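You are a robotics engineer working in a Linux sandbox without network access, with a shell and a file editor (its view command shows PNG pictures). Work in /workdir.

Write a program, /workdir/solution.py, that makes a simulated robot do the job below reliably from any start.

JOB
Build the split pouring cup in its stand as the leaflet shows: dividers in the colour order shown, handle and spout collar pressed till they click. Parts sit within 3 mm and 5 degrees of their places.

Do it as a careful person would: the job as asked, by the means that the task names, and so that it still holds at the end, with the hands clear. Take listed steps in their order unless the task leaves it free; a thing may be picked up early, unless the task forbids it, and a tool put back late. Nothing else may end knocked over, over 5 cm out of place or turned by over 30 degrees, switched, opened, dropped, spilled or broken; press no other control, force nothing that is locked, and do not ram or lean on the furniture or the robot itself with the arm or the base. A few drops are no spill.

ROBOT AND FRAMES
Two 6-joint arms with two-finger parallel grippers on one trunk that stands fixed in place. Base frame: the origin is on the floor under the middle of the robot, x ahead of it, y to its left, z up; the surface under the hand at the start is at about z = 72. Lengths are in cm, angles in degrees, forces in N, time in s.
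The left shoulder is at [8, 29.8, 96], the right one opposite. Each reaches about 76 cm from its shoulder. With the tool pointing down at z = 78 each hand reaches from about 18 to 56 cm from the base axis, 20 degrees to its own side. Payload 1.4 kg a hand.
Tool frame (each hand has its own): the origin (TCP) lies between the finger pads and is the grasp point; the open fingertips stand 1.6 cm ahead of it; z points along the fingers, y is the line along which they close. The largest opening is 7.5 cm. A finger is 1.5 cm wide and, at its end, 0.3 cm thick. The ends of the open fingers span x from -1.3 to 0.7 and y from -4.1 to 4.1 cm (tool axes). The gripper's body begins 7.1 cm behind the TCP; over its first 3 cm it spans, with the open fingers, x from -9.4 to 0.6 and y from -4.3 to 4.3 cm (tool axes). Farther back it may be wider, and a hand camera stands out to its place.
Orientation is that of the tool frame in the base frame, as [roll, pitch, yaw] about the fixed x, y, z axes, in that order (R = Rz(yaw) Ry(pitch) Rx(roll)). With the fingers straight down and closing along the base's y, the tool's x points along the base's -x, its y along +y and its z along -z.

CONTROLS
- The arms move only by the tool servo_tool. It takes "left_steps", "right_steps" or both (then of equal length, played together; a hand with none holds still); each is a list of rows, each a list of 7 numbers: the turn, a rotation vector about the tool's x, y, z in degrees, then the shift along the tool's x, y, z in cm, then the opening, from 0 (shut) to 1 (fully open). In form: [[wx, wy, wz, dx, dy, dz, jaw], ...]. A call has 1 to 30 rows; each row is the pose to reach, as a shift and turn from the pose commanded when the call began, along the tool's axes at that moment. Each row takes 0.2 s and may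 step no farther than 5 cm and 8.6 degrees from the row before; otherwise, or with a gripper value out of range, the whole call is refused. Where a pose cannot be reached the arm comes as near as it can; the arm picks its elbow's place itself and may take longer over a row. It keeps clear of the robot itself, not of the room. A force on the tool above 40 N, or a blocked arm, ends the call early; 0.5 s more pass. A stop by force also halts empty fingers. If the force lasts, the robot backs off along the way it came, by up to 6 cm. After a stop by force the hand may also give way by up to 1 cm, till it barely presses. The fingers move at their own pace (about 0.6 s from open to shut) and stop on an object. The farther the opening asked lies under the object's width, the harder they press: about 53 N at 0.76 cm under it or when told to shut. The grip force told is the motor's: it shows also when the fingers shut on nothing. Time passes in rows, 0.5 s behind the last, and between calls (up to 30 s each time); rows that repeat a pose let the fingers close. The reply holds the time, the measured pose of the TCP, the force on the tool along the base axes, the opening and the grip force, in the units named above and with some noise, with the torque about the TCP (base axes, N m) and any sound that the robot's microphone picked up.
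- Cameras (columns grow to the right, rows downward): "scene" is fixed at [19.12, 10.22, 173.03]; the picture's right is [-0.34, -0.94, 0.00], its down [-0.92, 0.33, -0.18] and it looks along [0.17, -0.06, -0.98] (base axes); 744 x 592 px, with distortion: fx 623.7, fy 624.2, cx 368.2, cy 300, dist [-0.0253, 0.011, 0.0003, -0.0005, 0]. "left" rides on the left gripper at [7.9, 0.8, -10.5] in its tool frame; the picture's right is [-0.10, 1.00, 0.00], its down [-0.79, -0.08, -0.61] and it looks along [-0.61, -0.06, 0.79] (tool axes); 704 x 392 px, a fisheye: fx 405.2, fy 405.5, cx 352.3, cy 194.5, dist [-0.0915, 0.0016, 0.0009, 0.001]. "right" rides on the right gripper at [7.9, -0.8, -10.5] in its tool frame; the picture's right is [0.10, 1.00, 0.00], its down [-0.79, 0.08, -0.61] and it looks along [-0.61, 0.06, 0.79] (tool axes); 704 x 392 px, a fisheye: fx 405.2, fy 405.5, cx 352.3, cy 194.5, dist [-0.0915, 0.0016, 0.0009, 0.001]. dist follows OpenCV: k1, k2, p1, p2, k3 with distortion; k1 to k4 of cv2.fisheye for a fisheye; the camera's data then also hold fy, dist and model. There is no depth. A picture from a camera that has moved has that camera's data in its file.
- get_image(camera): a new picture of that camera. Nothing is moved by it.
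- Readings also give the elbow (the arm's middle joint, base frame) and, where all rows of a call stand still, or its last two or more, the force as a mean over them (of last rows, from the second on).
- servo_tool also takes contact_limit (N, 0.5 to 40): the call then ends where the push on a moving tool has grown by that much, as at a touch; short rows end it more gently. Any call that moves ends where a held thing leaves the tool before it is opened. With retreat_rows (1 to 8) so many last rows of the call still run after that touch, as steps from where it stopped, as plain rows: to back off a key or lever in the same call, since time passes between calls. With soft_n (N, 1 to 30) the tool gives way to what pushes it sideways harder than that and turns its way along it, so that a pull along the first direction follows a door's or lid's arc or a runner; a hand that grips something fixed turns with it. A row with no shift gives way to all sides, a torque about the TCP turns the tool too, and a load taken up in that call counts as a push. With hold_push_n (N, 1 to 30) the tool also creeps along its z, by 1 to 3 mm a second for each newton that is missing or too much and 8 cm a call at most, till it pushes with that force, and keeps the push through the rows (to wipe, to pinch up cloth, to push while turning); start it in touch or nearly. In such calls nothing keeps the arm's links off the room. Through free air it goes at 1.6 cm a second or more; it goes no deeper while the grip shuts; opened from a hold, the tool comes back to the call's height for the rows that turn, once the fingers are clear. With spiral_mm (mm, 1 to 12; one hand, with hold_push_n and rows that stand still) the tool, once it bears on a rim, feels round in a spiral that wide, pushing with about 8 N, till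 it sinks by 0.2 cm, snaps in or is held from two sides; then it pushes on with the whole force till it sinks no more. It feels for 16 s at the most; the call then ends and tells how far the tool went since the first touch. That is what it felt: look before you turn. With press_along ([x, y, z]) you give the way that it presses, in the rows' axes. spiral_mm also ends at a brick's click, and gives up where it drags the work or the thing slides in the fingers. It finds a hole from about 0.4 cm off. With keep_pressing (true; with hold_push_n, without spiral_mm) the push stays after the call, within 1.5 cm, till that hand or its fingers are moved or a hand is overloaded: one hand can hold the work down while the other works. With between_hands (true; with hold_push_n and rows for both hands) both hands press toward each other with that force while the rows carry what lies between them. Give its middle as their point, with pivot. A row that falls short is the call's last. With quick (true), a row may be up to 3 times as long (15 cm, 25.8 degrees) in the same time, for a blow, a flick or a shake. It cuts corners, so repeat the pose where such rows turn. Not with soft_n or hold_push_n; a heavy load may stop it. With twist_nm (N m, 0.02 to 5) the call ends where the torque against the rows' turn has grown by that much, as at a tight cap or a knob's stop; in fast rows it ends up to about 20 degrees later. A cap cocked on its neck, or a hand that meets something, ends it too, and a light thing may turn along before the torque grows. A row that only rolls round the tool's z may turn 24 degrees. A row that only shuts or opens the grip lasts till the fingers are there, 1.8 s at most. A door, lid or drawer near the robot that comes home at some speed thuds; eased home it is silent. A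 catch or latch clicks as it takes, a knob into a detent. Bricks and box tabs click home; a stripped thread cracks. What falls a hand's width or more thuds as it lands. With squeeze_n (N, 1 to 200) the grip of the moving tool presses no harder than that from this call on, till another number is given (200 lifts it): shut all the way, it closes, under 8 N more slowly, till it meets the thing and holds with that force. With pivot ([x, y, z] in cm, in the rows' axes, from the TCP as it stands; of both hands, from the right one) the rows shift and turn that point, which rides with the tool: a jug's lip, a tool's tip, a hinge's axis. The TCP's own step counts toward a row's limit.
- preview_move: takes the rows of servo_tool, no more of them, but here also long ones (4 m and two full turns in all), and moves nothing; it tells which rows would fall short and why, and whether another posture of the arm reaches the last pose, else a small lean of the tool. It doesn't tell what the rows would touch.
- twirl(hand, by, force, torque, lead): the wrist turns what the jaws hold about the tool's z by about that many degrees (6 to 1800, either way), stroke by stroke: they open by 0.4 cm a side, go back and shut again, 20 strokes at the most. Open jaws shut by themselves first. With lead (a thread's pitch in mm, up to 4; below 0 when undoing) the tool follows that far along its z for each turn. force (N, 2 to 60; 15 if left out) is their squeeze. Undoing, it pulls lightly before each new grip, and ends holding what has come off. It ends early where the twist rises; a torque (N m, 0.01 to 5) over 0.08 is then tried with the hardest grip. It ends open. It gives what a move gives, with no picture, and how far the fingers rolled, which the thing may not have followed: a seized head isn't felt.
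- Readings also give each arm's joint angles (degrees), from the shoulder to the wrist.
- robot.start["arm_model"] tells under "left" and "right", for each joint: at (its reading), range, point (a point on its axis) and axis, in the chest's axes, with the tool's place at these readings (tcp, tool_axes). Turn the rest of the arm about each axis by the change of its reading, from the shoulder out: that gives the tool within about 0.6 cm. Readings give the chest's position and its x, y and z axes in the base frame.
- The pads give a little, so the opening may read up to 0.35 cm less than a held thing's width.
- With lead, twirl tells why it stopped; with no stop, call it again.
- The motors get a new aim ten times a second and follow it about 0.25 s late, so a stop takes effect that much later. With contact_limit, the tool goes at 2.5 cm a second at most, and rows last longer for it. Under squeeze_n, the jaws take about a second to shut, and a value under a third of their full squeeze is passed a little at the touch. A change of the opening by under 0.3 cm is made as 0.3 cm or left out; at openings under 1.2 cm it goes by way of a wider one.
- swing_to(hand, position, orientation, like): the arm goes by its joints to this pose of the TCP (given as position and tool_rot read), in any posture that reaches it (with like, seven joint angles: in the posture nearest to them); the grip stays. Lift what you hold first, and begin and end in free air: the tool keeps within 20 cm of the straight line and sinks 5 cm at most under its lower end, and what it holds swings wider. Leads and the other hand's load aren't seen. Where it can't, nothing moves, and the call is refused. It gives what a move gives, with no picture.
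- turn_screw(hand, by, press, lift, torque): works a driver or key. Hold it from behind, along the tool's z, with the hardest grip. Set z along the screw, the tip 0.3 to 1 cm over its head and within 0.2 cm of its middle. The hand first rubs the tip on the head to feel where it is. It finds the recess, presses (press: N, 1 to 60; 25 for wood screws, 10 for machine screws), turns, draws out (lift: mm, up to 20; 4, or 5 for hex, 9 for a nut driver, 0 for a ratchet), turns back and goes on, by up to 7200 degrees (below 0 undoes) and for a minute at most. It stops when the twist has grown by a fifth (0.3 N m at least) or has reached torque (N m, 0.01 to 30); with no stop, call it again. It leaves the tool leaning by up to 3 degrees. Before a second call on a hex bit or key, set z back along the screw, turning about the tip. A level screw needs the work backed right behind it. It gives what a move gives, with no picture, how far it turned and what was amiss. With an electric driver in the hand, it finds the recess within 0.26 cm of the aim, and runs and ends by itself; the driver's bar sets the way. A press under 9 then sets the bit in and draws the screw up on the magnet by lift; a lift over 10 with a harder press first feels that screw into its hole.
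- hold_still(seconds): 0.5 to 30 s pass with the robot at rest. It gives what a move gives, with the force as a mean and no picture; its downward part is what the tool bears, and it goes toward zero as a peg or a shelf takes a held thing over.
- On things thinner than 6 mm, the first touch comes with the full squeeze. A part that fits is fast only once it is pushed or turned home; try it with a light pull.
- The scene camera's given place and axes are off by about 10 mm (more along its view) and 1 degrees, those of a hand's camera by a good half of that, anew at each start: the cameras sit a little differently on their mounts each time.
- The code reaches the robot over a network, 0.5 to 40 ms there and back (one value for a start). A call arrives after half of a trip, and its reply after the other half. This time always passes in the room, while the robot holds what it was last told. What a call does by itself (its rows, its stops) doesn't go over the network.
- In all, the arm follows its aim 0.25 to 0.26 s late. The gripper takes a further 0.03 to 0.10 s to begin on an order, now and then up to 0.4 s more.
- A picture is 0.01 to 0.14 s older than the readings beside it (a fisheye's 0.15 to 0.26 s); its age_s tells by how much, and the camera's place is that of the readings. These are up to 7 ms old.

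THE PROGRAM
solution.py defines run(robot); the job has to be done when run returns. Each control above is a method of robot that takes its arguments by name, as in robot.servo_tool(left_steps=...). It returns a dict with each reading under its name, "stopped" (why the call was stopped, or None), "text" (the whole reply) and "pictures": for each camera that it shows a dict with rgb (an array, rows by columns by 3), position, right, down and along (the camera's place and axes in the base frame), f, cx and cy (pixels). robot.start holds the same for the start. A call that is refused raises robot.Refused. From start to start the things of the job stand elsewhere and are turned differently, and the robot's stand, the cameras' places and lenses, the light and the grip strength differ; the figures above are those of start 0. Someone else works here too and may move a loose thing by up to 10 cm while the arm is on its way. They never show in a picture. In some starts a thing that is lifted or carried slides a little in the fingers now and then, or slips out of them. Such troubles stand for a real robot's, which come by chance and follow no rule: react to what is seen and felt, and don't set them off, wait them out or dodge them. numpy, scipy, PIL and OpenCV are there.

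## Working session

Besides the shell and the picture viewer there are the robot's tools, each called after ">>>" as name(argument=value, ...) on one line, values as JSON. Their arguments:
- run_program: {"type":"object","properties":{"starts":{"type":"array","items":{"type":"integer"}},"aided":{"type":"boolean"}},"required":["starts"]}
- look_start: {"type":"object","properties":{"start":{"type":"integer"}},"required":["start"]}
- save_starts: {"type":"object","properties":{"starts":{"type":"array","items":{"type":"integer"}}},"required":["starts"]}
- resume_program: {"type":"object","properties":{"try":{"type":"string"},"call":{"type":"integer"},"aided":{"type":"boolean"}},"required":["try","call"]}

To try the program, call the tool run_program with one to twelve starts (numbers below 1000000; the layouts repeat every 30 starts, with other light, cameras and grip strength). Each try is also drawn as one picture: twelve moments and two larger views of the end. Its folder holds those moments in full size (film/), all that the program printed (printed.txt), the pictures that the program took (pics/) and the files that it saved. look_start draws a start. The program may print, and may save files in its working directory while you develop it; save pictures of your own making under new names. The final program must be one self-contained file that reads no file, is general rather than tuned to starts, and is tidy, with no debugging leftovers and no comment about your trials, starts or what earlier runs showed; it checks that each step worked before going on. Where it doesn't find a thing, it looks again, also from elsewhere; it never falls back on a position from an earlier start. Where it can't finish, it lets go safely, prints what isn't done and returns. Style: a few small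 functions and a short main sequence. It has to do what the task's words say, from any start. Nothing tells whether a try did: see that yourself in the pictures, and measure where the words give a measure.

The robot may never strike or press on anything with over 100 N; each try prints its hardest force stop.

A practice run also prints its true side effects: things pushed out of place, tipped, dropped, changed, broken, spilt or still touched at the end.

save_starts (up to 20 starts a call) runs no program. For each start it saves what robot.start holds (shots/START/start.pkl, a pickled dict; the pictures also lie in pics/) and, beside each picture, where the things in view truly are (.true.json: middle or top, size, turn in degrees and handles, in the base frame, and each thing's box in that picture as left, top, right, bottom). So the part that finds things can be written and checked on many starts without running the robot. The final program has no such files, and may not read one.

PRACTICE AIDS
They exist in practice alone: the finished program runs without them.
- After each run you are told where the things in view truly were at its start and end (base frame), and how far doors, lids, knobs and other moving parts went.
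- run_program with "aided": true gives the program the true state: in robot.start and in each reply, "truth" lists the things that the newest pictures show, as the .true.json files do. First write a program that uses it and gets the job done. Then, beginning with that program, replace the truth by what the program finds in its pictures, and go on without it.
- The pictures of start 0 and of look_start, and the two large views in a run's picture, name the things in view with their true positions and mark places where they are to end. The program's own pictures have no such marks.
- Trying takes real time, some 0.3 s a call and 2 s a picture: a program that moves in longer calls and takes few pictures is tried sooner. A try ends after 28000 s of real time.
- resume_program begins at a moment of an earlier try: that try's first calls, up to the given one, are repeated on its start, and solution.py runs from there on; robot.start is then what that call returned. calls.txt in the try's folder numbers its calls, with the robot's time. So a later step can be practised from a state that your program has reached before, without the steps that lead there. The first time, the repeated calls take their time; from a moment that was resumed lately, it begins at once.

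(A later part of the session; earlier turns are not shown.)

```bash
cd /workdir; cat src/c_*.py src/d_*.py
```

```text
# ---------------------------------------------------------------- vision

class Picture:
    """A fisheye picture of a hand camera."""

    def __init__(self, data, arm):
        self.arm, self.reading = arm, arm.reading
        self.rgb = np.float32(data['rgb'])
        self.size = np.array(self.rgb.shape[1::-1])
        self.focal = np.array([data['f'], data['fy']], np.float32)
        self.centre = np.array([data['cx'], data['cy']], np.float32)
        self.lens = np.float32(data['dist'])
        self.light = cv2.GaussianBlur((self.rgb / 128) ** 2.2, (0, 0), 0.5)
        logs = np.log(cv2.GaussianBlur(self.rgb, (0, 0), 0.9) + 8)
        chroma = logs[..., ::2] - logs[..., 1:2]
        grey = norm(chroma, axis=2) < np.percentile(norm(chroma, axis=2), 60)
        self.chroma = chroma - np.median(chroma[grey], axis=0)
        self.blockers, self.around, self.maps = [], [], {}

    @property
    def tool(self):
        return self.arm.forward(self.reading + self.arm.offsets)

    def project(self, points):
        r = np.hypot(points[..., 0], points[..., 1]) + 1e-9
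        angle = np.arctan2(r, points[..., 2])
        bent = angle * (1 + angle ** 2 * np.polyval(self.lens[::-1], angle ** 2))
        return points[..., :2] * (bent / r)[..., None] * self.focal + self.centre

    def likeness(self, tint):
        """How well each pixel matches a colour, from 0 to 1."""
        if tint is None:
            return np.ones(self.rgb.shape[:2], np.float32)
        if tint not in self.maps:
            off = self.chroma - np.float32(tint)
            along = off @ np.float32(unit(np.array(tint)))
            across = ((off ** 2).sum(2) - along ** 2) / (0.08 + 0.2 * norm(tint)) ** 2
            along /= 0.6 * norm(tint) + 0.03
            self.maps[tint] = np.exp(-0.5 * (across ** 2 + along ** 4)).astype(np.float32)
        return self.maps[tint]

    def edge_maps(self, tint):
        """For twelve directions, at half size: how near an edge of a thing of that colour is."""
        if ('edges', tint) not in self.maps:
            soft = cv2.GaussianBlur(self.rgb, (0, 0), 1.2)
            gx, gy = cv2.Sobel(soft, -1, 1, 0) / 8, cv2.Sobel(soft, -1, 0, 1) / 8
            xx, xy, yy = (cv2.GaussianBlur(p.mean(2), (0, 0), 1) for p in (gx * gx, gx * gy, gy * gy))
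            strength = 1 - np.exp(-(np.hypot(xx - yy, 2 * xy) ** 0.5 - 0.5).clip(0) / 2)
            strength *= cv2.dilate(self.likeness(tint), np.ones((5, 5)))
            strength, angle = strength[::2, ::2], 0.5 * np.arctan2(2 * xy, xx - yy)[::2, ::2]
            maps = np.array([
                cv2.GaussianBlur(cv2.dilate(strength * np.cos(angle - a) ** 16, np.ones((3, 3))), (0, 0), 1.3)
                for a in np.float32(np.arange(12) * np.pi / 12)])
            self.maps['edges', tint] = np.pad(maps - maps.mean(0), ((0, 0), (1, 1), (1, 1)))
        return self.maps['edges', tint]

    def visible(self, shape, T, blockers=()):
        """Indices of the shape's edge points in plain view; T maps it into the camera's frame."""
        points = apply(T, shape.points)
        pixels = self.project(points)
        seen = np.flatnonzero((points[:, 2] > 1) & ((pixels > 3) & (pixels < self.size - 4)).all(1))
        seen = seen[self.unhidden(points[seen], [b for b in [*self.blockers, *blockers] if b[0] is not shape])]
        return seen[~shape.hides(shape.points[seen], inv(T)[:3, 3])]

    def unhidden(self, points, blockers):
        seen = np.arange(len(points))
        for shape, place in blockers:
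            back = inv(place)
            seen = seen[~shape.hides(apply(back, points[seen]), back[:3, 3], 0.08)]
        return seen

    def outline(self, shape, T, seen):
        """Pixels and normals of these edge points."""
        pixels = self.project(apply(T, shape.points[seen]))
        along = unit(self.project(apply(T, shape.points[seen] + 0.01 * shape.ways[seen])) - pixels)
        return pixels, along[:, ::-1] * [-1, 1]

    def sides(self, shape, T, seen):
        """Whether the shape's colour is to be expected on either side of these edge points."""
        if shape.tint == GREY:
            return np.zeros((2, len(seen), 1), bool)
        eye = inv(T)[:3, 3]
        rays = shape.points[seen] - eye
        across = unit(np.cross(rays, shape.ways[seen])) * 0.3 / self.focal[0]
        return np.array([shape.hides(eye + 90 * (unit(rays) + k * across), eye, 0) for k in (-1, 1)])[..., None]

    def edges(self, pixels, normals, reach, likeness, sides):
        """Offsets and strengths of the clearest edges met along each normal."""
        steps = np.arange(-reach - 2, reach + 2.1, 0.5)
        sideways = np.arange(-4, 5, 2)[:, None] * normals[:, None, None, ::-1] * [1, -1]
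        grid = pixels[:, None, None] + steps[:, None, None] * normals[:, None, None] + sideways
        grid = np.float32(grid).reshape(len(pixels), -1, 2)
        light, match = (
            cv2.remap(image, grid, None, cv2.INTER_CUBIC, borderMode=cv2.BORDER_REPLICATE)
            .reshape(len(pixels), len(steps), 5, -1).mean(2) for image in (self.light, likeness))
        slope = norm(light[:, 2:] - light[:, :-2], axis=2)
        a, b, c = slope[:, 2:-4], slope[:, 3:-3], slope[:, 4:-2]
        contrast = 34 * b / (light[:, 4:-4].max(2).clip(0) + 0.01) ** 0.55
        strength = (1 - np.exp(-(contrast - 0.7).clip(0) / 2.5)) * (b >= a) * (b > c)
        match = np.array([match[:, :-8, 0], match[:, 8:, 0]]).clip(0, 1)
        strength *= np.where(sides.any(0), np.where(sides, match, 1 - 0.6 * match).min(0), match.max(0))
        offsets = steps[4:-4] + 0.25 * (a - c) / np.minimum(a - 2 * b + c, -1e-6)
        best = np.argsort(-strength, axis=1)[:, :2 + int(reach) // 2]
        return np.take_along_axis(offsets, best, 1), np.take_along_axis(strength, best, 1)


def linearise(picture, shape, T, blockers, reach):
    """Edge offsets round the shape's outline, and how a twist of the shape changes them."""
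    seen = picture.visible(shape, T, blockers)
    if len(seen) < 4:
        return np.zeros((1, 6)), np.zeros((1, 2 + int(reach) // 2)), np.zeros((1, 2 + int(reach) // 2))
    pixels, normals = picture.outline(shape, T, seen)
    shifted = [picture.project(apply(T @ moved(d), shape.points[seen])) for d in 0.01 * np.eye(6)]
    slopes = np.stack([((s - pixels) * normals).sum(1) / 0.01 for s in shifted], 1)
    return (slopes, *picture.edges(pixels, normals, reach, picture.likeness(shape.tint), picture.sides(shape, T, seen)))


def align(slopes, offsets, strengths, starts, mean, cov, widths):
    """Lets each starting twist settle on the edges; gives the best one, its information and score."""
    prior, x = inv(cov), starts
    outer = (slopes[:, :, None] * slopes[:, None, :]).reshape(len(slopes), -1)
    for width in widths:
        pull = strengths * np.exp(-0.5 * ((offsets - (x @ slopes.T)[..., None]) / width) ** 2)
        share = pull / (pull.sum(2, keepdims=True) + 0.3) / (2 * width) ** 2
        info = (share.sum(2) @ outer).reshape(-1, 6, 6)
        x = np.linalg.solve(info + prior, ((share * offsets).sum(2) @ slopes + prior @ mean)[..., None])[..., 0]
    support = pull.max(2).sum(1)
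    best = np.argmax(support - (((x - mean) @ prior) * (x - mean)).sum(1))
    return x[best], info[best] + prior, support[best]


class Sighting:
    """A fitted pose, its covariance, and how many of the edge points in view bear it out."""

    def __init__(self, T, cov, support=0.0, count=0):
        self.T, self.cov, self.support, self.count, self.score = T, cov, support, count, support / max(count, 20)


def fit(shape, views, guess, cov, start=None):
    """Fits a shape to pictures. A view is (picture, map from the guess's frame to the camera, blockers)."""
    T, random = guess if start is None else start, np.random.default_rng(0)
    for reach, tries, widths in ((9, 40, (2.5, 2, 2, 1.5, 1.5, 1.2, 1, 1)), (4, 12, (1.5, 1.2, 1, 1, 0.8, 0.8)),
                                 (2, 1, (0.8, 0.7, 0.7, 0.7))):
        parts = [linearise(picture, shape, to_camera @ T, blockers, reach) for picture, to_camera, blockers in views]
        slopes, offsets, strengths = (np.vstack(p) for p in zip(*parts))
        near = inv(inv(cov) + slopes.T @ slopes / len(slopes) * 20 / reach ** 2)
        starts = random.multivariate_normal(np.zeros(6), near, tries) * (np.arange(tries) > 0)[:, None]
        x, info, support = align(slopes, offsets, strengths, starts, twist_of(inv(T) @ guess), cov, widths)
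        T = T @ moved(x)
    return Sighting(T, inv(info), support, len(slopes))


def rank(shape, view, T, moves):
    """A rough score for each of many small moves of the shape from the pose T."""
    picture, to_camera, blockers = view
    seen = picture.visible(shape, to_camera @ T, blockers)
    if len(seen) < 10:
        return np.zeros(len(moves))
    some = seen[::1 + len(seen) // 120]
    normals = picture.outline(shape, to_camera @ T, some)[1]
    channel = np.round(np.arctan2(normals[:, 1], normals[:, 0]) * 12 / np.pi).astype(int) % 12
    points = apply(np.float32(to_camera @ T @ moves), shape.points[some])
    maps = picture.edge_maps(shape.tint)
    cells = (picture.project(points) / 2 + 1.5).astype(int).clip(0, np.array(maps.shape[:0:-1]) - 1)
    return maps[channel, cells[..., 1], cells[..., 0]].mean(1) * len(seen) ** 0.5


def scatter(cov, count, seed=0):
    twists = np.random.default_rng(seed).multivariate_normal(np.zeros(6), cov, count)
    return moved(twists * (np.arange(count) > 0)[:, None])


def locate(shape, views, guess, cov, tries=4):
    """Like fit, for a guess that may be off by many pixels."""
    moves, found = scatter(cov * 1.5, 5000), []
    for k in np.argsort(-sum(rank(shape, view, guess, moves) for view in views))[:tries]:
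        T = guess @ moves[k]
        for seed, shrink in enumerate((0.2, 0.05)):
            closer = scatter(cov * shrink, 600, seed)
            T = T @ closer[np.argmax(sum(rank(shape, view, T, closer) for view in views))]
        found.append(fit(shape, views, guess, cov, start=T))
    return max(found, key=lambda sighting: sighting.support)


def search(shape, view, near, radius, yaws):
    """The likeliest poses of a shape that stands on the table within a radius of a place."""
    picture, to_camera, _ = view
    cells = np.arange(-(radius // 8), radius // 8 + 1) * 8
    grid = pose([(x, y, 0) for x in np.arange(-6, 6.1) for y in np.arange(-6, 6.1) if np.hypot(x, y) < 5.7])
    rough = []
    for x, y in itertools.product(near[0] + cells, near[1] + cells):
        middle = apply(to_camera, (x, y, TABLE + shape.centre[2]))
        if norm(middle) < 70 and (abs(picture.project(middle) / picture.size - 0.5) < 0.55).all():
            for T in pose((x, y, TABLE)) @ turned(2, yaws):
                scores = rank(shape, view, T, grid)
                rough.append((scores.max(), T @ grid[scores.argmax()]))
    distinct = []
    for _, T in sorted(rough, key=lambda r: -r[0])[:80]:
        if all(norm(twist_of(inv(T) @ other) / [3, 3, 3, 20, 20, 20]) > 1 for other in distinct):
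            distinct.append(T)
    found = [locate(shape, [view], T, spread((0.8, 0.8, 1), (2.5, 2.5, 4)), 1) for T in distinct[:8]]
    return sorted(found, key=lambda sighting: -sighting.support * sighting.score)
# ---------------------------------------------------------------- arms
# Joints: heading, shoulder, elbow, wrist pitch, wrist yaw, roll (degrees).

UPPER_ARM, FOREARM, ELBOW_BEND, WRIST_LINK = 26.4, 25.22, 13.76, 7.39
WRIST = np.array([-4.4, 0, -16.62])
LINKS = np.array([(0, 0, 0), (2, 0, 0), (0, 0, UPPER_ARM), (0, 0, FOREARM), (0, 0, WRIST_LINK), (0, 0, 0)])
AXES = np.array([(0, 0, 1), (0, 1, 0), (0, 1, 0), (0, 1, 0), (-1, 0, 0), (0, 0, -1)])
LOWEST, HIGHEST = np.array([-110, -40, 30, -70, -65, -115]), np.array([110, 105, 150, 76, 65, 115])
FRICTION = np.array([0.26, 0.87, 0.62, 0.65, 0.47, 0.42])  # degrees by which a joint trails its command
CREEP = np.array([0.15, 0.07, 0.22, 0.55, 0.18, 0.22])  # in a move this short it trails by half as much
EASE = 1 - np.array([[0.8], [0.6], [0.4], [0.2], [0], [0]]) ** 2  # the last step is drawn out, so as not to overshoot
STIFFNESS = np.radians([8000, 8000, 8000, 1000, 1000, 1000])  # N cm per degree
DOWN = turned(1, 180)
REST = np.array([0, -10, 95, 65, 0, 0])
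OPENING = 7.5
MOUNTS = {'left': pose((7.95, 0.78, -10.48), (-28.45, -31.38, 91.78)),
          'right': pose((7.95, -0.78, -10.48), (-30.6, -27.7, 81.05))}


class Trouble(Exception):
    """A step did not work out."""


class Failure(Exception):
    """The job cannot be finished."""


def chain(base, joints):
    """The pose of each link, and last of the tool."""
    links = [pose(base)]
    for offset, axis, angle in zip(LINKS, AXES, np.moveaxis(joints + [0, 0, -ELBOW_BEND, ELBOW_BEND, 0, 0], -1, 0)):
        links.append(links[-1] @ pose(offset, np.multiply.outer(angle, axis)))
    return links[1:] + [links[-1] @ pose(-WRIST)]


def inverse(base, T):
    """Joint angles for tool poses. Out of reach, the elbow angle falls below its limit."""
    wrist = T[..., :3, 3] + T[..., :3, :3] @ WRIST - base
    heading = np.arctan2(wrist[..., 1], wrist[..., 0])
    c, s, M = np.cos(heading)[..., None], np.sin(heading)[..., None], T[..., :3, :3] * [-1, 1, -1]
    out, side = c * M[..., 0, :] + s * M[..., 1, :], c * M[..., 1, :] - s * M[..., 0, :]
    pitch = np.arctan2(out[..., 2], M[..., 2, 2]) + np.pi
    r = np.hypot(wrist[..., 0], wrist[..., 1]) - LINKS[1, 0] - WRIST_LINK * np.sin(pitch)
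    z = wrist[..., 2] - WRIST_LINK * np.cos(pitch)
    cosine = (r ** 2 + z ** 2 - UPPER_ARM ** 2 - FOREARM ** 2) / (2 * UPPER_ARM * FOREARM)
    bend = np.arccos(cosine.clip(-1, 1)) - (cosine - 1).clip(0)
    shoulder = np.arctan2(r, z) - np.arctan2(FOREARM * np.sin(bend), UPPER_ARM + FOREARM * np.cos(bend))
    elbow = bend + np.radians(ELBOW_BEND)
    return np.degrees(np.stack([heading, shoulder, elbow, pitch - shoulder - elbow,
                                -np.arcsin(side[..., 2].clip(-1, 1)), np.arctan2(side[..., 0], side[..., 1])], -1))


def slack(joints):
    """Degrees left to the nearest joint limit."""
    return np.minimum(joints - LOWEST, HIGHEST - joints).min(-1)


class Arm:
    """One arm, driven by joint angles that allow for its friction and for the errors of its readings."""

    def __init__(self, robot, side):
        self.robot, self.side = robot, side
        self.base = np.array([6, 30 if side == 'left' else -30, 96])
        self.offsets, self.sag = np.zeros(6), np.zeros(6)
        self.jaw, self.held, self.grip, self.clicked = OPENING, None, None, False
        self.note(robot.start)
        self.command = self.reading
        self.mount = self.find_mount(Picture(robot.start['pictures'][side], self))
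        self.look(robot.start)

    def note(self, reply):
        self.text, self.width = reply['text'], reply[self.side + '_width']
        self.clicked |= 'snap' in self.text
        axes = Rotation.from_euler('xyz', reply[self.side + '_tool_rot'], degrees=True).as_matrix()
        self.reading = inverse(self.base, frame(reply[self.side + '_position'], axes))

    def find_mount(self, picture):
        """How the camera sits, from the open fingers in its picture."""
        guess = inv(MOUNTS[self.side])
        views = [(picture, np.eye(4), [(PALM, guess)])]
        return inv(locate(fingers(OPENING), views, guess, carried(spread(0.5, 0.4), inv(guess))).T)

    @property
    def joints(self):
        return self.reading + self.offsets

    @property
    def tool(self):
        return self.forward(self.joints)

    @property
    def empty(self):
        return self.width < max(0.04, self.grasp.thickness - 0.7)

    def forward(self, joints):
        return chain(self.base, joints)[-1]

    def solve(self, T):
        return inverse(self.base, T)

    def hand(self, T, width=None):
        """The shapes that ride with the tool, and their poses."""
        parts = [(HAND, T), (fingers(round(self.width if width is None else width, 1)), T)]
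        return parts + [(SHAPES[self.held], T @ inv(self.grip))] if self.held else parts

    def bulk(self, joints=None, width=None):
        links = chain(self.base, self.joints if joints is None else joints)
        return self.hand(links[-1], width) + list(zip((UPPER_ARM_SHAPE, FOREARM_SHAPE, WRIST_SHAPE), links[1:]))

    def send(self, commands, **options):
        """Plays rows of joint commands. Gives the reason of a stop, if there was one."""
        ends = np.array([self.command, *commands])
        tools = self.forward(ends)
        counts = 1 + norm(twist_of(inv(tools[:-1]) @ tools[1:]) / [4.5, 4.5, 4.5, 8, 8, 8], axis=1).astype(int)
        commands = np.vstack([np.linspace(a, b, n + 1)[1:] for a, b, n in zip(ends, ends[1:], counts)])
        for rows in np.split(commands, range(30, len(commands), 30)):
            steps = twist_of(inv(self.forward(self.command)) @ self.forward(rows))
            steps = [[*step[3:], *step[:3], self.jaw / OPENING] for step in steps.tolist()]
            reply = self.robot.servo_tool(**{self.side + '_steps': steps}, **options)
            self.note(reply)
            stopped = reply['stopped'] or ('out of reach' if 'out of reach' in self.text else None)
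            self.command = self.reading if stopped else rows[-1]
            if self.held and self.empty:
                raise Trouble(f'the {self.held} has slipped out')
            if stopped:
                return stopped

    def bearing(self, joints, force, point):
        """How far the commands must lie beyond the joint angles for a force at a point."""
        links = np.array(chain(self.base, joints)[:6])
        axes = (links[:, :3, :3] @ AXES[..., None])[..., 0]
        return np.cross(axes, point - links[:, :3, 3]) @ force / STIFFNESS

    def load(self, path):
        """The same for the weight of the held part, along a path."""
        if self.held not in WEIGHTS:
            return 0
        centres = apply(self.forward(path) @ inv(self.grip), [SHAPES[self.held].centre])[:, 0]
        return np.array([self.bearing(joints, (0, 0, WEIGHTS[self.held]), at) for joints, at in zip(path, centres)])

    def follow(self, path, free=True, extra=0.0, **options):
        """Goes through joint angles. In free air it learns how far the joints sag."""
        move = path[-1] - self.joints
        way = move / (abs(move) + CREEP)
        commands = np.vstack([self.command, path - self.offsets + self.sag + way * FRICTION + self.load(path) + extra])
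        stopped = self.send([*commands[1:-1], *(commands[-2] + EASE * (commands[-1] - commands[-2]))], **options)
        if free:
            if stopped or norm(twist_of(inv(self.tool) @ self.forward(path[-1])) / np.repeat((2.2, 6), 3)) > 1:
                self.send([self.reading + self.sag])
                raise Trouble(f'the {self.side} arm was held up')
            self.sag = (self.sag + 0.32 * (path[-1] - self.joints).clip(-1, 1) * abs(way)).clip(-2, 2)
        return stopped

    def shares(self, a, b, pace):
        """Eased steps from one set of joint angles to another, of about so many cm a row at the most."""
        tools = self.forward(np.linspace(a, b, 9))
        steps = twist_of(inv(tools[:-1]) @ tools[1:])
        count = int(11 * max(norm(steps[:, :3], axis=1).max(), norm(steps[:, 3:], axis=1).max() / 1.8) / pace) + 1
        even = np.arange(1, count + 1) / count
        return even - 0.35 * np.sin(2 * np.pi * even) / (2 * np.pi)

    def swing(self, joints):
        self.follow(self.joints + self.shares(self.joints, joints, 3.0)[:, None] * (joints - self.joints))

    def line(self, T, pace=1.5, **options):
        path = self.solve(between(self.tool, T, self.shares(self.joints, self.solve(T), pace)))
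        if slack(path).min() < -8:
            raise Trouble(f'the {self.side} arm cannot reach')
        return self.follow(path, **options)

    def settle(self, T, tolerance=0.1, point=(0, 0, 0)):
        """Corrects until a point that rides with the tool is where the pose T puts it."""
        for attempt in range(12):
            self.line(T)
            error = norm((apply(self.tool, point) - apply(T, point)) * [1, 1, 0.5])
            if error < tolerance + 0.04 * max(attempt - 4, 0):
                return
            if error > 0.7 and attempt > 3:
                break
        raise Trouble(f'the {self.side} arm does not get to its place')

    def coax(self, T, point=(0, 0, 0), pace=1.5):
        """Like settle, where the tool may touch something: it insists only a little."""
        extra = np.zeros(6)
        for _ in range(4):
            self.line(T, pace, free=False, extra=extra)
            if norm(apply(self.tool, point) - apply(T, point)) < 0.15:
                return
            extra = (extra + 0.6 * (self.solve(T) - self.joints)).clip(-0.7, 0.7)

    def set_jaw(self, width, **options):
        self.jaw = width
        self.send([self.command] * 3, **options)

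    def look(self, reply=None):
        self.picture = Picture((reply or self.robot.get_image(camera=self.side))['pictures'][self.side], self)
        self.picture.blockers = [(fingers(round(self.width, 1)), inv(self.mount)), (PALM, inv(self.mount))]
        return self.picture
```

```bash
cd /workdir; cat src/e_*.py src/f_*.py
```

```text
# ---------------------------------------------------------------- the bench

class Bench:
    """Where the things are, and how the two arms move among them and look at them."""

    def __init__(self, robot):
        self.arms = [Arm(robot, 'left'), Arm(robot, 'right')]
        self.random = np.random.default_rng(0)
        self.seats = {}  # name: (the thing it sits in or None, its pose there)
        self.tracks = {}  # name: its sightings since it last moved, as (arm, joint readings, pose seen from the tool)
        self.history = []  # all tracks of things on the table
        self.furniture, self.unseen = list(FURNITURE), []  # both are kept clear of
        self.ground, self.refound = None, None  # the frame of the bare table top; the thing last searched for anew

    def other(self, arm):
        return self.arms[arm is self.arms[0]]

    def place(self, name):
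        parent, T = self.seats[name]
        return self.place(parent) @ T if parent else T

    def put(self, name, T, parent=None):
        self.seats[name] = parent, T
        self.tracks[name] = []
        if name in LEVELS and not parent:
            self.history.append((name, self.tracks[name]))

    def root(self, name):
        """The thing on the table that the part is, or sits in."""
        parent = self.seats.get(name, [None])[0]
        return self.root(parent) if parent else name

    def children(self, name):
        return [other for other, (parent, _) in self.seats.items() if parent == name]

    def ensemble(self, name):
        """The shape by which a thing is known from afar: with all that sits in it."""
        solids = [apply(self.seats[child][1], solid) for child in self.children(name) for solid in SHAPES[child].solids]
        return Shape(SHAPES[name].solids + solids, step=0.9) if solids else PRINT if name == 'leaflet' else SHAPES[name]

    def things(self, *without):
        return [(SHAPES[name], self.place(name)) for name in self.seats
                if name not in without and self.root(name) in self.seats]

    def obstacles(self, arm):
        return self.things() + self.furniture + self.unseen + self.other(arm).bulk()

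    def look(self, arm):
        picture = arm.look()
        picture.around = self.other(arm).bulk()
        return picture

    def view(self, picture, *without):
        to_camera = inv(picture.tool @ picture.arm.mount)
        return picture, to_camera, [(shape, to_camera @ T) for shape, T in self.things(*without) + picture.around]

    def doubt(self, picture, T):
        """Covariance of where a thing at the pose T shows, from the errors of the arm's readings."""
        count = sum(seer is picture.arm for _, track in self.history for seer, _, _ in track)
        return carried(spread(0.35, 0.8 + 3 / (1 + count)), inv(T) @ picture.tool)

    def sight(self, picture, name, shift=0.3, angle=1.0, least=0.28):
        """Fits a thing near where it should be, and remembers what was seen."""
        guess = self.place(name)
        cov = self.doubt(picture, guess) + spread((shift, shift, 0.3), (0.3, 0.3, angle))
        found = locate(SHAPES[name], [self.view(picture, name)], guess, cov)
        if found.score < max(least, 0.42 * (name == 'body')) or found.support < 10 / least or norm((found.T - guess)[:2, 3]) > 2.5:
            return None
        self.record(name, [(picture, found)])
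        return found

    def record(self, name, sightings):
        self.tracks[name] += [(picture.arm, picture.reading, inv(picture.tool) @ found.T) for picture, found in sightings]
        self.calibrate()
        self.shift(name, upright(sightings[-1][0].tool @ self.tracks[name][-1][2], SHAPES[name].centre))

    def shift(self, name, T):
        parent = self.seats[name][0]
        self.seats[name] = parent, inv(self.place(parent)) @ T if parent else T

    def calibrate(self):
        """Finds the errors of the joint readings: each thing stands level, and in one place from every side."""
        tracks = [(name, track) for name, track in self.history if track]
        arms, readings, seen = zip(*(sighting for _, track in tracks for sighting in track))
        sides, readings, seen = np.array([self.arms.index(arm) for arm in arms]), np.array(readings), np.array(seen)
        bases = np.array([arm.base for arm in arms])
        groups = np.repeat(np.arange(len(tracks)), [len(track) for _, track in tracks])
        levels, firsts = np.array([LEVELS[name] for name, _ in tracks])[groups], np.searchsorted(groups, groups)
        mean = (groups[:, None] == groups) / np.bincount(groups)[groups, None]
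        noise = (norm(seen[:, :3, 3] - MOUNTS['left'][:3, 3], axis=1, keepdims=True) / 24).clip(1) ** 1.5

        def errors(offsets):
            places = chain(bases, readings + offsets.reshape(2, 6)[sides])[-1] @ seen
            flat = np.c_[places[:, :2, 3] / 0.25, yaw_of(inv(places[firsts]) @ places) / 0.6]
            misses = np.c_[flat - mean @ flat, (places[:, 2, 3] - levels) / 0.3, np.degrees(places[:, 2, :2]) / 0.6]
            return np.r_[offsets / np.tile([0.5, 0.7, 0.7, 2.5, 2.5, 2.5], 2), np.arcsinh(misses / noise).ravel()]

        best = least_squares(errors, np.r_[self.arms[0].offsets, self.arms[1].offsets], ftol=1e-3).x
        self.arms[0].offsets, self.arms[1].offsets = best[:6], best[6:]

    def make_room(self, arm, joints):
        """Sends the other arm to rest if it is near any of these sets of joint angles."""
        other = self.other(arm)
        if not other.held and clearance(arm.bulk(joints), other.bulk()).min() < 3 and not self.go(other, REST):
            self.go(arm, REST)
            self.go(other, REST)

    def route(self, arm, goal):
        """A short way to these joint angles that keeps clear of everything, or None."""
        ends, obstacles = np.array([arm.joints, goal]), self.obstacles(arm)
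        tools, room = arm.forward(ends), clearance(arm.bulk(ends), obstacles)

        def clear(path):
            gone = norm(arm.forward(path)[:, None, :3, 3] - tools[:, :3, 3], axis=2)
            return clearance(arm.bulk(path), obstacles, 3.0) >= (room - 0.15 * abs(room) + 0.15 * gone).min(1).clip(None, 3)

        size = self.random.uniform(2, 24, (70, 2))
        shifts = self.random.normal((0, 0, 0.6), (0.3, 0.3, 0.35), (70, 2, 3)) * size[..., None]
        near = arm.solve(pose(shifts) @ tools @ raised(-self.random.uniform(0, size / 2))).reshape(-1, 6)
        far = self.random.dirichlet((0.6, 0.6, 0.6), 100) @ [*ends, REST] + self.random.normal(0, 12, (100, 6))
        stops = np.clip(np.vstack([near, far]), LOWEST + 3, HIGHEST - 3)
        stops = np.vstack([ends, stops[clear(stops)]])
        lengths, checked = norm((stops[:, None] - stops) * [1, 1, 1, 0.5, 0.5, 0.3], axis=2) + 12, set()
        for _ in range(500):
            before, way = dijkstra(lengths, indices=1, return_predecessors=True)[1], [0]
            if before[0] < 0:
                return None
            while way[-1] != 1:
                way.append(before[way[-1]])
            for a, b in set(zip(way, way[1:])) - checked:
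                checked.add((a, b))
                if not clear(np.linspace(stops[a], stops[b], 2 + int(abs(stops[a] - stops[b]).max() / 2.5))).all():
                    lengths[a, b] = lengths[b, a] = np.inf
            if np.isfinite(lengths[way[:-1], way[1:]]).all():
                return stops[way[1:]]

    def go(self, arm, goal):
        """Moves the arm to these joint angles if there is a clear way, and tells whether there was."""
        route = self.route(arm, goal)
        for joints in [] if route is None else route:
            arm.swing(joints)
        return route is not None

    def travel(self, arm, goal):
        """Like go, but the other arm has to give way if need be."""
        if slack(goal) < -4:
            raise Trouble(f'the {arm.side} arm cannot reach')
        self.make_room(arm, goal[None])
        other = self.other(arm)
        if not (self.go(arm, goal) or not other.held and self.go(other, REST) and self.go(arm, goal)):
            raise Trouble(f'there is no clear way for the {arm.side} arm')

    def viewpoint(self, arm, subjects, reach, apart=None, busy=()):
        """Joint angles from which the camera has a good view of the subjects, each a (shape, pose)."""
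        centre = np.mean([apply(T, shape.centre) for shape, T in subjects], 0)
        az, tilt, far, roll, up, side = self.random.uniform(
            (0, 15, reach[0], 0, -20, -25), (360, 72, reach[1], 360, 3, 25), (30000, 6)).T
        cameras = (pose(centre) @ turned(2, az) @ turned(1, 180 - tilt) @ raised(-far)
                   @ turned(2, roll) @ turned(0, up) @ turned(1, side))
        tools = cameras @ inv(arm.mount)
        joints, ways = arm.solve(tools), unit(cameras[:, :3, 3] - centre)
        merit = -0.8 * np.log(far) - abs(joints - arm.joints).max(1) / 500
        if apart is not None:
            merit += 1.2 * norm(np.cross(ways, unit(apart - centre)), axis=1).clip(0, 0.8)
        usable = np.flatnonzero(slack(joints) > 4)[:700]
        usable = usable[clearance(arm.bulk(joints[usable]), self.obstacles(arm) + list(busy)) > 3.2]
        if not len(usable):
            raise Trouble('there is no room for the camera')
        usable = usable[np.argsort(-merit[usable] - self.random.normal(0, 0.2, len(usable)))[:90]]
        scene = {id(shape): (shape, T) for shape, T in self.things() + self.other(arm).bulk() + subjects}
        for k in usable:
            to_camera = inv(cameras[k])
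            blockers = [(shape, to_camera @ T) for shape, T in [*scene.values(), *arm.hand(tools[k])[2:]]]
            merit[k] += 2.5 * np.mean([np.log(3 + len(arm.picture.visible(shape, to_camera @ T, blockers)))
                                       for shape, T in subjects])
        return joints[usable[np.argmax(merit[usable])]]

    def peer(self, arm, subjects, reach=(17, 30), **wishes):
        """Takes a picture of the subjects from a good viewpoint."""
        for farther in (0, 6, 12, 20):
            try:
                self.travel(arm, self.viewpoint(arm, subjects, (reach[0] + farther / 2, reach[1] + farther), **wishes))
                return self.look(arm)
            except Trouble:
                continue
        raise Trouble(f'the {arm.side} camera finds no place to look from')

    def glance(self, shape, T, reach=(28, 55)):
        """A picture by one of the free hands, and rather the nearer one."""
        arm = min((arm for arm in self.arms if not arm.held),
                  key=lambda arm: norm(arm.base - T[:3, 3]) + self.random.normal(0, 8))
        return self.peer(arm, [(shape, T)], reach=reach, apart=(arm.tool @ arm.mount)[:3, 3])

    def check_hold(self, arm):
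        """Finds how the part sits in the fingers."""
        guess, cov = inv(arm.grip), spread((0.3, 0.1, 0.3), (2, 3, 2))
        if arm.held in TINTS:  # a flat plate can only slide along the pads
            guess = moved(twist_of(guess @ arm.grasp.T) * (1, 0, 1, 0, 1, 0)) @ inv(arm.grasp.T)
            cov = spread((0.3, 0.05, 0.3), (0.5, 3, 0.5))
        found = locate(SHAPES[arm.held], [(arm.look(), inv(arm.mount), ())], guess, carried(cov, inv(guess)))
        if found.score < 0.25:
            raise Trouble(f'the {arm.held} is not in the hand')
        arm.grip = inv(found.T)

    def compare(self, picture, name, target, guess, cov, least=0.28):
        """The twist, with its covariance, by which a part stands off its guessed pose on the target; None if unseen."""
        found = self.sight(picture, target, least=least)
        if found:
            to_camera = inv(picture.arm.mount) @ self.tracks[target][-1][2]
            part = locate(SHAPES[name], [(picture, to_camera, self.view(picture)[2])], guess, cov)
            off = twist_of(inv(guess) @ part.T)
            if part.score > 0.24 and part.support > 12 and off @ inv(cov) @ off < 40:
                noise = spread(0.03, (0.2, 0.2, 3 if name in TINTS else 0.2))
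                return off, part.cov + carried(found.cov, inv(part.T)) + noise

    def measure(self, eye, name, target, guess, cov, count, busy=()):
        """The pose of a part on the target, from so many new viewpoints or, for 0, from where the camera is."""
        place = self.place(target)
        subjects, found, apart = [(SHAPES[name], place @ guess), (SHAPES[target], place)], [(np.zeros(6), cov)], None
        for attempt in range(5):
            picture = self.peer(eye, subjects, apart=apart, busy=busy) if count or attempt else self.look(eye)
            apart = (eye.tool @ eye.mount)[:3, 3]
            found += filter(None, [self.compare(picture, name, target, guess, 2 * cov)])
            if len(found) > max(count, 1):
                return guess @ moved(np.linalg.solve(sum(inv(c) for _, c in found), sum(inv(c) @ x for x, c in found)))
        raise Trouble(f'the {name} is not to be seen at the {target}')

    def observe(self, arm, target, busy, count):
        """The other hand watches how the held part stands to the target; both poses are corrected."""
        guess = inv(self.place(target)) @ arm.tool @ inv(arm.grip)
        cov = carried(spread(0.4, (0.8, 2, 0.8)), arm.grip) if count else spread(0.1, 0.4)
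        place = self.place(target)
        relative = self.measure(self.other(arm), arm.held, target, guess, cov, count, busy)
        place = pose(arm.tool[:3, 3] - (place @ relative @ arm.grip)[:3, 3]) @ place
        self.shift(target, place)
        arm.grip = inv(place @ relative) @ arm.tool
# ---------------------------------------------------------------- finding things

FLIP = turned(2, 180)
PARS = {'body': 0.45, 'leaflet': 0.45}  # the score of a fit that says neither yes nor no, if not 0.3


class Guess:
    """A place where a thing may stand, either way round, and what the pictures say to it."""

    def __init__(self, name, shape, T):
        self.shape, self.T, self.par = shape, T, PARS.get(name, 0.3)
        self.voters, self.sightings = set(), {}
        self.totals = np.zeros((2, 2))  # for either way round: the edge points that bear it out, and all in view

    @property
    def ways(self):
        """How much speaks for either way round."""
        return self.totals @ (1, -0.27)

    @property
    def evidence(self):
        return self.totals[self.ways.argmax()] @ (1, -self.par)

    def covers(self, T):
        return any(norm(twist_of(inv(self.T) @ way) / np.repeat((2.5, 8), 3)) < 1 for way in (T, T @ FLIP))

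    def weigh(self, bench, picture):
        view, self.sightings[picture] = bench.view(picture), []
        if len(picture.visible(self.shape, view[1] @ self.T, view[2])) > 40:
            ways = [(T, bench.doubt(picture, T) + spread((0.6, 0.6, 0.2), (0.3, 0.3, 2))) for T in (self.T, self.T @ FLIP)]
            first = [locate(self.shape, [view], T, cov, 2) for T, cov in ways]
            second = [fit(self.shape, [view], T, cov, other.T @ FLIP) for (T, cov), other in zip(ways, first[::-1])]
            self.sightings[picture] = [max(pair, key=self.worth) for pair in zip(first, second)]
            self.totals += [(found.support, found.count) for found in self.sightings[picture]]

    def worth(self, found):
        return found.support - self.par * found.count

    def good(self):
        """The pictures that bear it out the better way round, with their sightings; the clearest comes last."""
        seen = [(picture, both[self.ways.argmax()]) for picture, both in self.sightings.items() if both]
        return sorted((pair for pair in seen if pair[1].score > self.par + 0.04), key=lambda pair: self.worth(pair[1]))


def propose(bench, name, shape, picture, region, guesses):
    """Adds to the guesses what a search of the picture brings up."""
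    for found in search(shape, bench.view(picture), *region)[:3]:
        T = pose((*apply(found.T, shape.centre * (0, 0, 1))[:2], LEVELS[name]), (0, 0, yaw_of(found.T)))
        if found.score > 0.25 and clearance([(shape, T[None])], bench.things())[0] > -1:
            if not any(guess.covers(T) for guess in guesses):
                guesses.append(Guess(name, shape, T))
            for guess in guesses:
                guess.voters |= {picture} if guess.covers(T) else set()


def find(bench, name, album, near, radius, yaws=range(0, 360, 8)):
    """Looks for a thing on the table until pictures agree on its place and on which way round it stands."""
    shape, guesses, searched, best = bench.ensemble(name), [], [], None
    for attempt in range(len(album) + 9):
        fresh = [picture for picture in album if picture not in searched]
        if best and attempt % 4 < 3:
            fresh = [picture for picture, _ in best.good()[::-1] if picture in fresh and len(best.voters) < 2]
            fresh = fresh or [bench.glance(shape, best.T)]
        fresh = fresh or [bench.glance(PATCH, pose((*near[:2] + bench.random.uniform(-1, 1, 2) * (radius - 14), TABLE)))]
        album += [] if fresh[0] in album else fresh
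        searched.append(fresh[0])
        propose(bench, name, shape, fresh[0], (near, radius, np.array(yaws)), guesses)
        for guess, picture in itertools.product(guesses, album):
            if picture not in guess.sightings:
                guess.weigh(bench, picture)
        best = max((guess for guess in guesses if guess.evidence > 30), key=lambda guess: guess.evidence, default=None)
        print(name, attempt, len(album), [round(g.evidence) for g in guesses], best and (len(best.voters), round(np.ptp(best.ways))))
        if best and (len(best.voters) > 1 or attempt > 5) and best.evidence > 100 and np.ptp(best.ways) > 30:
            bench.put(name, best.T)
            return bench.record(name, best.good())
    raise Trouble(f'the {name} is not to be found')


def tally(picture, to_camera, blockers, spots):
    """For five groups of points, how well each shows each of the five colours."""
    points = apply(to_camera, spots.reshape(-1, 3))
    pixels = picture.project(points)
    seen = np.isin(np.arange(len(points)), picture.unhidden(points, [*picture.blockers, *blockers])) & (points[:, 2] > 1)
    matches = [cv2.remap(picture.likeness(tint), np.float32(pixels)[None], None, cv2.INTER_LINEAR)[0] * seen
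               for tint in TINTS.values()]
    return np.reshape(matches, (5, 5, -1)).mean(2).T


def colours(bench, name, album, spots):
    """The colours at five groups of points on a thing, from as many pictures as it takes to be sure."""
    shape, counts = bench.ensemble(name), np.zeros((5, 5))
    for attempt in range(len(album) + 6):
        guess = bench.place(name)
        picture = album[attempt] if attempt < len(album) else bench.glance(shape, guess)
        view = bench.view(picture, name, *bench.children(name))
        found = locate(shape, [view], guess, bench.doubt(picture, guess) + spread(0.4, 1))
        if found.score > 0.4:
            counts += tally(*view[:1], view[1] @ found.T, view[2], spots)
        ranked = sorted(itertools.permutations(range(5)), key=lambda order: -counts[range(5), order].sum())
        print(name, attempt, found.score.round(2), counts[range(5), ranked[0]], counts[range(5), ranked[0]].sum() - counts[range(5), ranked[1]].sum())
        if counts[range(5), ranked[0]].sum() > counts[range(5), ranked[1]].sum() + 1:
            return [list(TINTS)[k] for k in ranked[0]]
    raise Trouble(f'the colours of the {name} cannot be made out')


def mark_out(bench):
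    """Keeps clear of all that lies behind the leaflet, and of nothing else that is unseen."""
    stand = bench.ground = bench.place('stand')
    depth = apply(inv(stand) @ bench.place('leaflet'), SHAPES['leaflet'].corners)[:, 1].max()
    bench.furniture, bench.unseen = FURNITURE + [(HALF_SPACE, stand @ pose((0, depth, 0)))], []


def survey(bench):
    """Finds everything on the table. Gives the order of the dividers that the leaflet shows."""
    album, bench.unseen = [arm.picture for arm in bench.arms], UNSEEN
    for arm in bench.arms:
        arm.swing(REST)
        arm.set_jaw(1.0)
    for k, aim in enumerate(((50, 20), (50, 0), (68, 25), (66, 5), (62, 5), (62, -12))):
        album.insert(k, bench.peer(bench.arms[k % 2], [(PATCH, pose((*aim, TABLE)))], reach=(38, 60)))
    middle = np.array((58, 12))
    for name, T in zip([*TINTS, 'handle'], [*SLOTS, POST]):
        bench.put(name, T, 'holder')
    find(bench, 'holder', album, middle, 32)
    for name, T in zip(colours(bench, 'holder', album, apply(np.array(SLOTS), TAB)), SLOTS):
        bench.put(name, T, 'holder')
    T = bench.place('holder')
    find(bench, 'leaflet', album, apply(T, (0, 28, 0)), 24, yaw_of(T) + np.arange(-36, 37, 4))
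    for name in ('collar', 'body'):
        find(bench, name, album, middle, 32)
    T = bench.place('leaflet')
    find(bench, 'stand', album, apply(T, (0, -13, 0)), 20, yaw_of(T) + np.arange(-16, 17, 4))
    mark_out(bench)
    return colours(bench, 'leaflet', album, SWATCHES)
```

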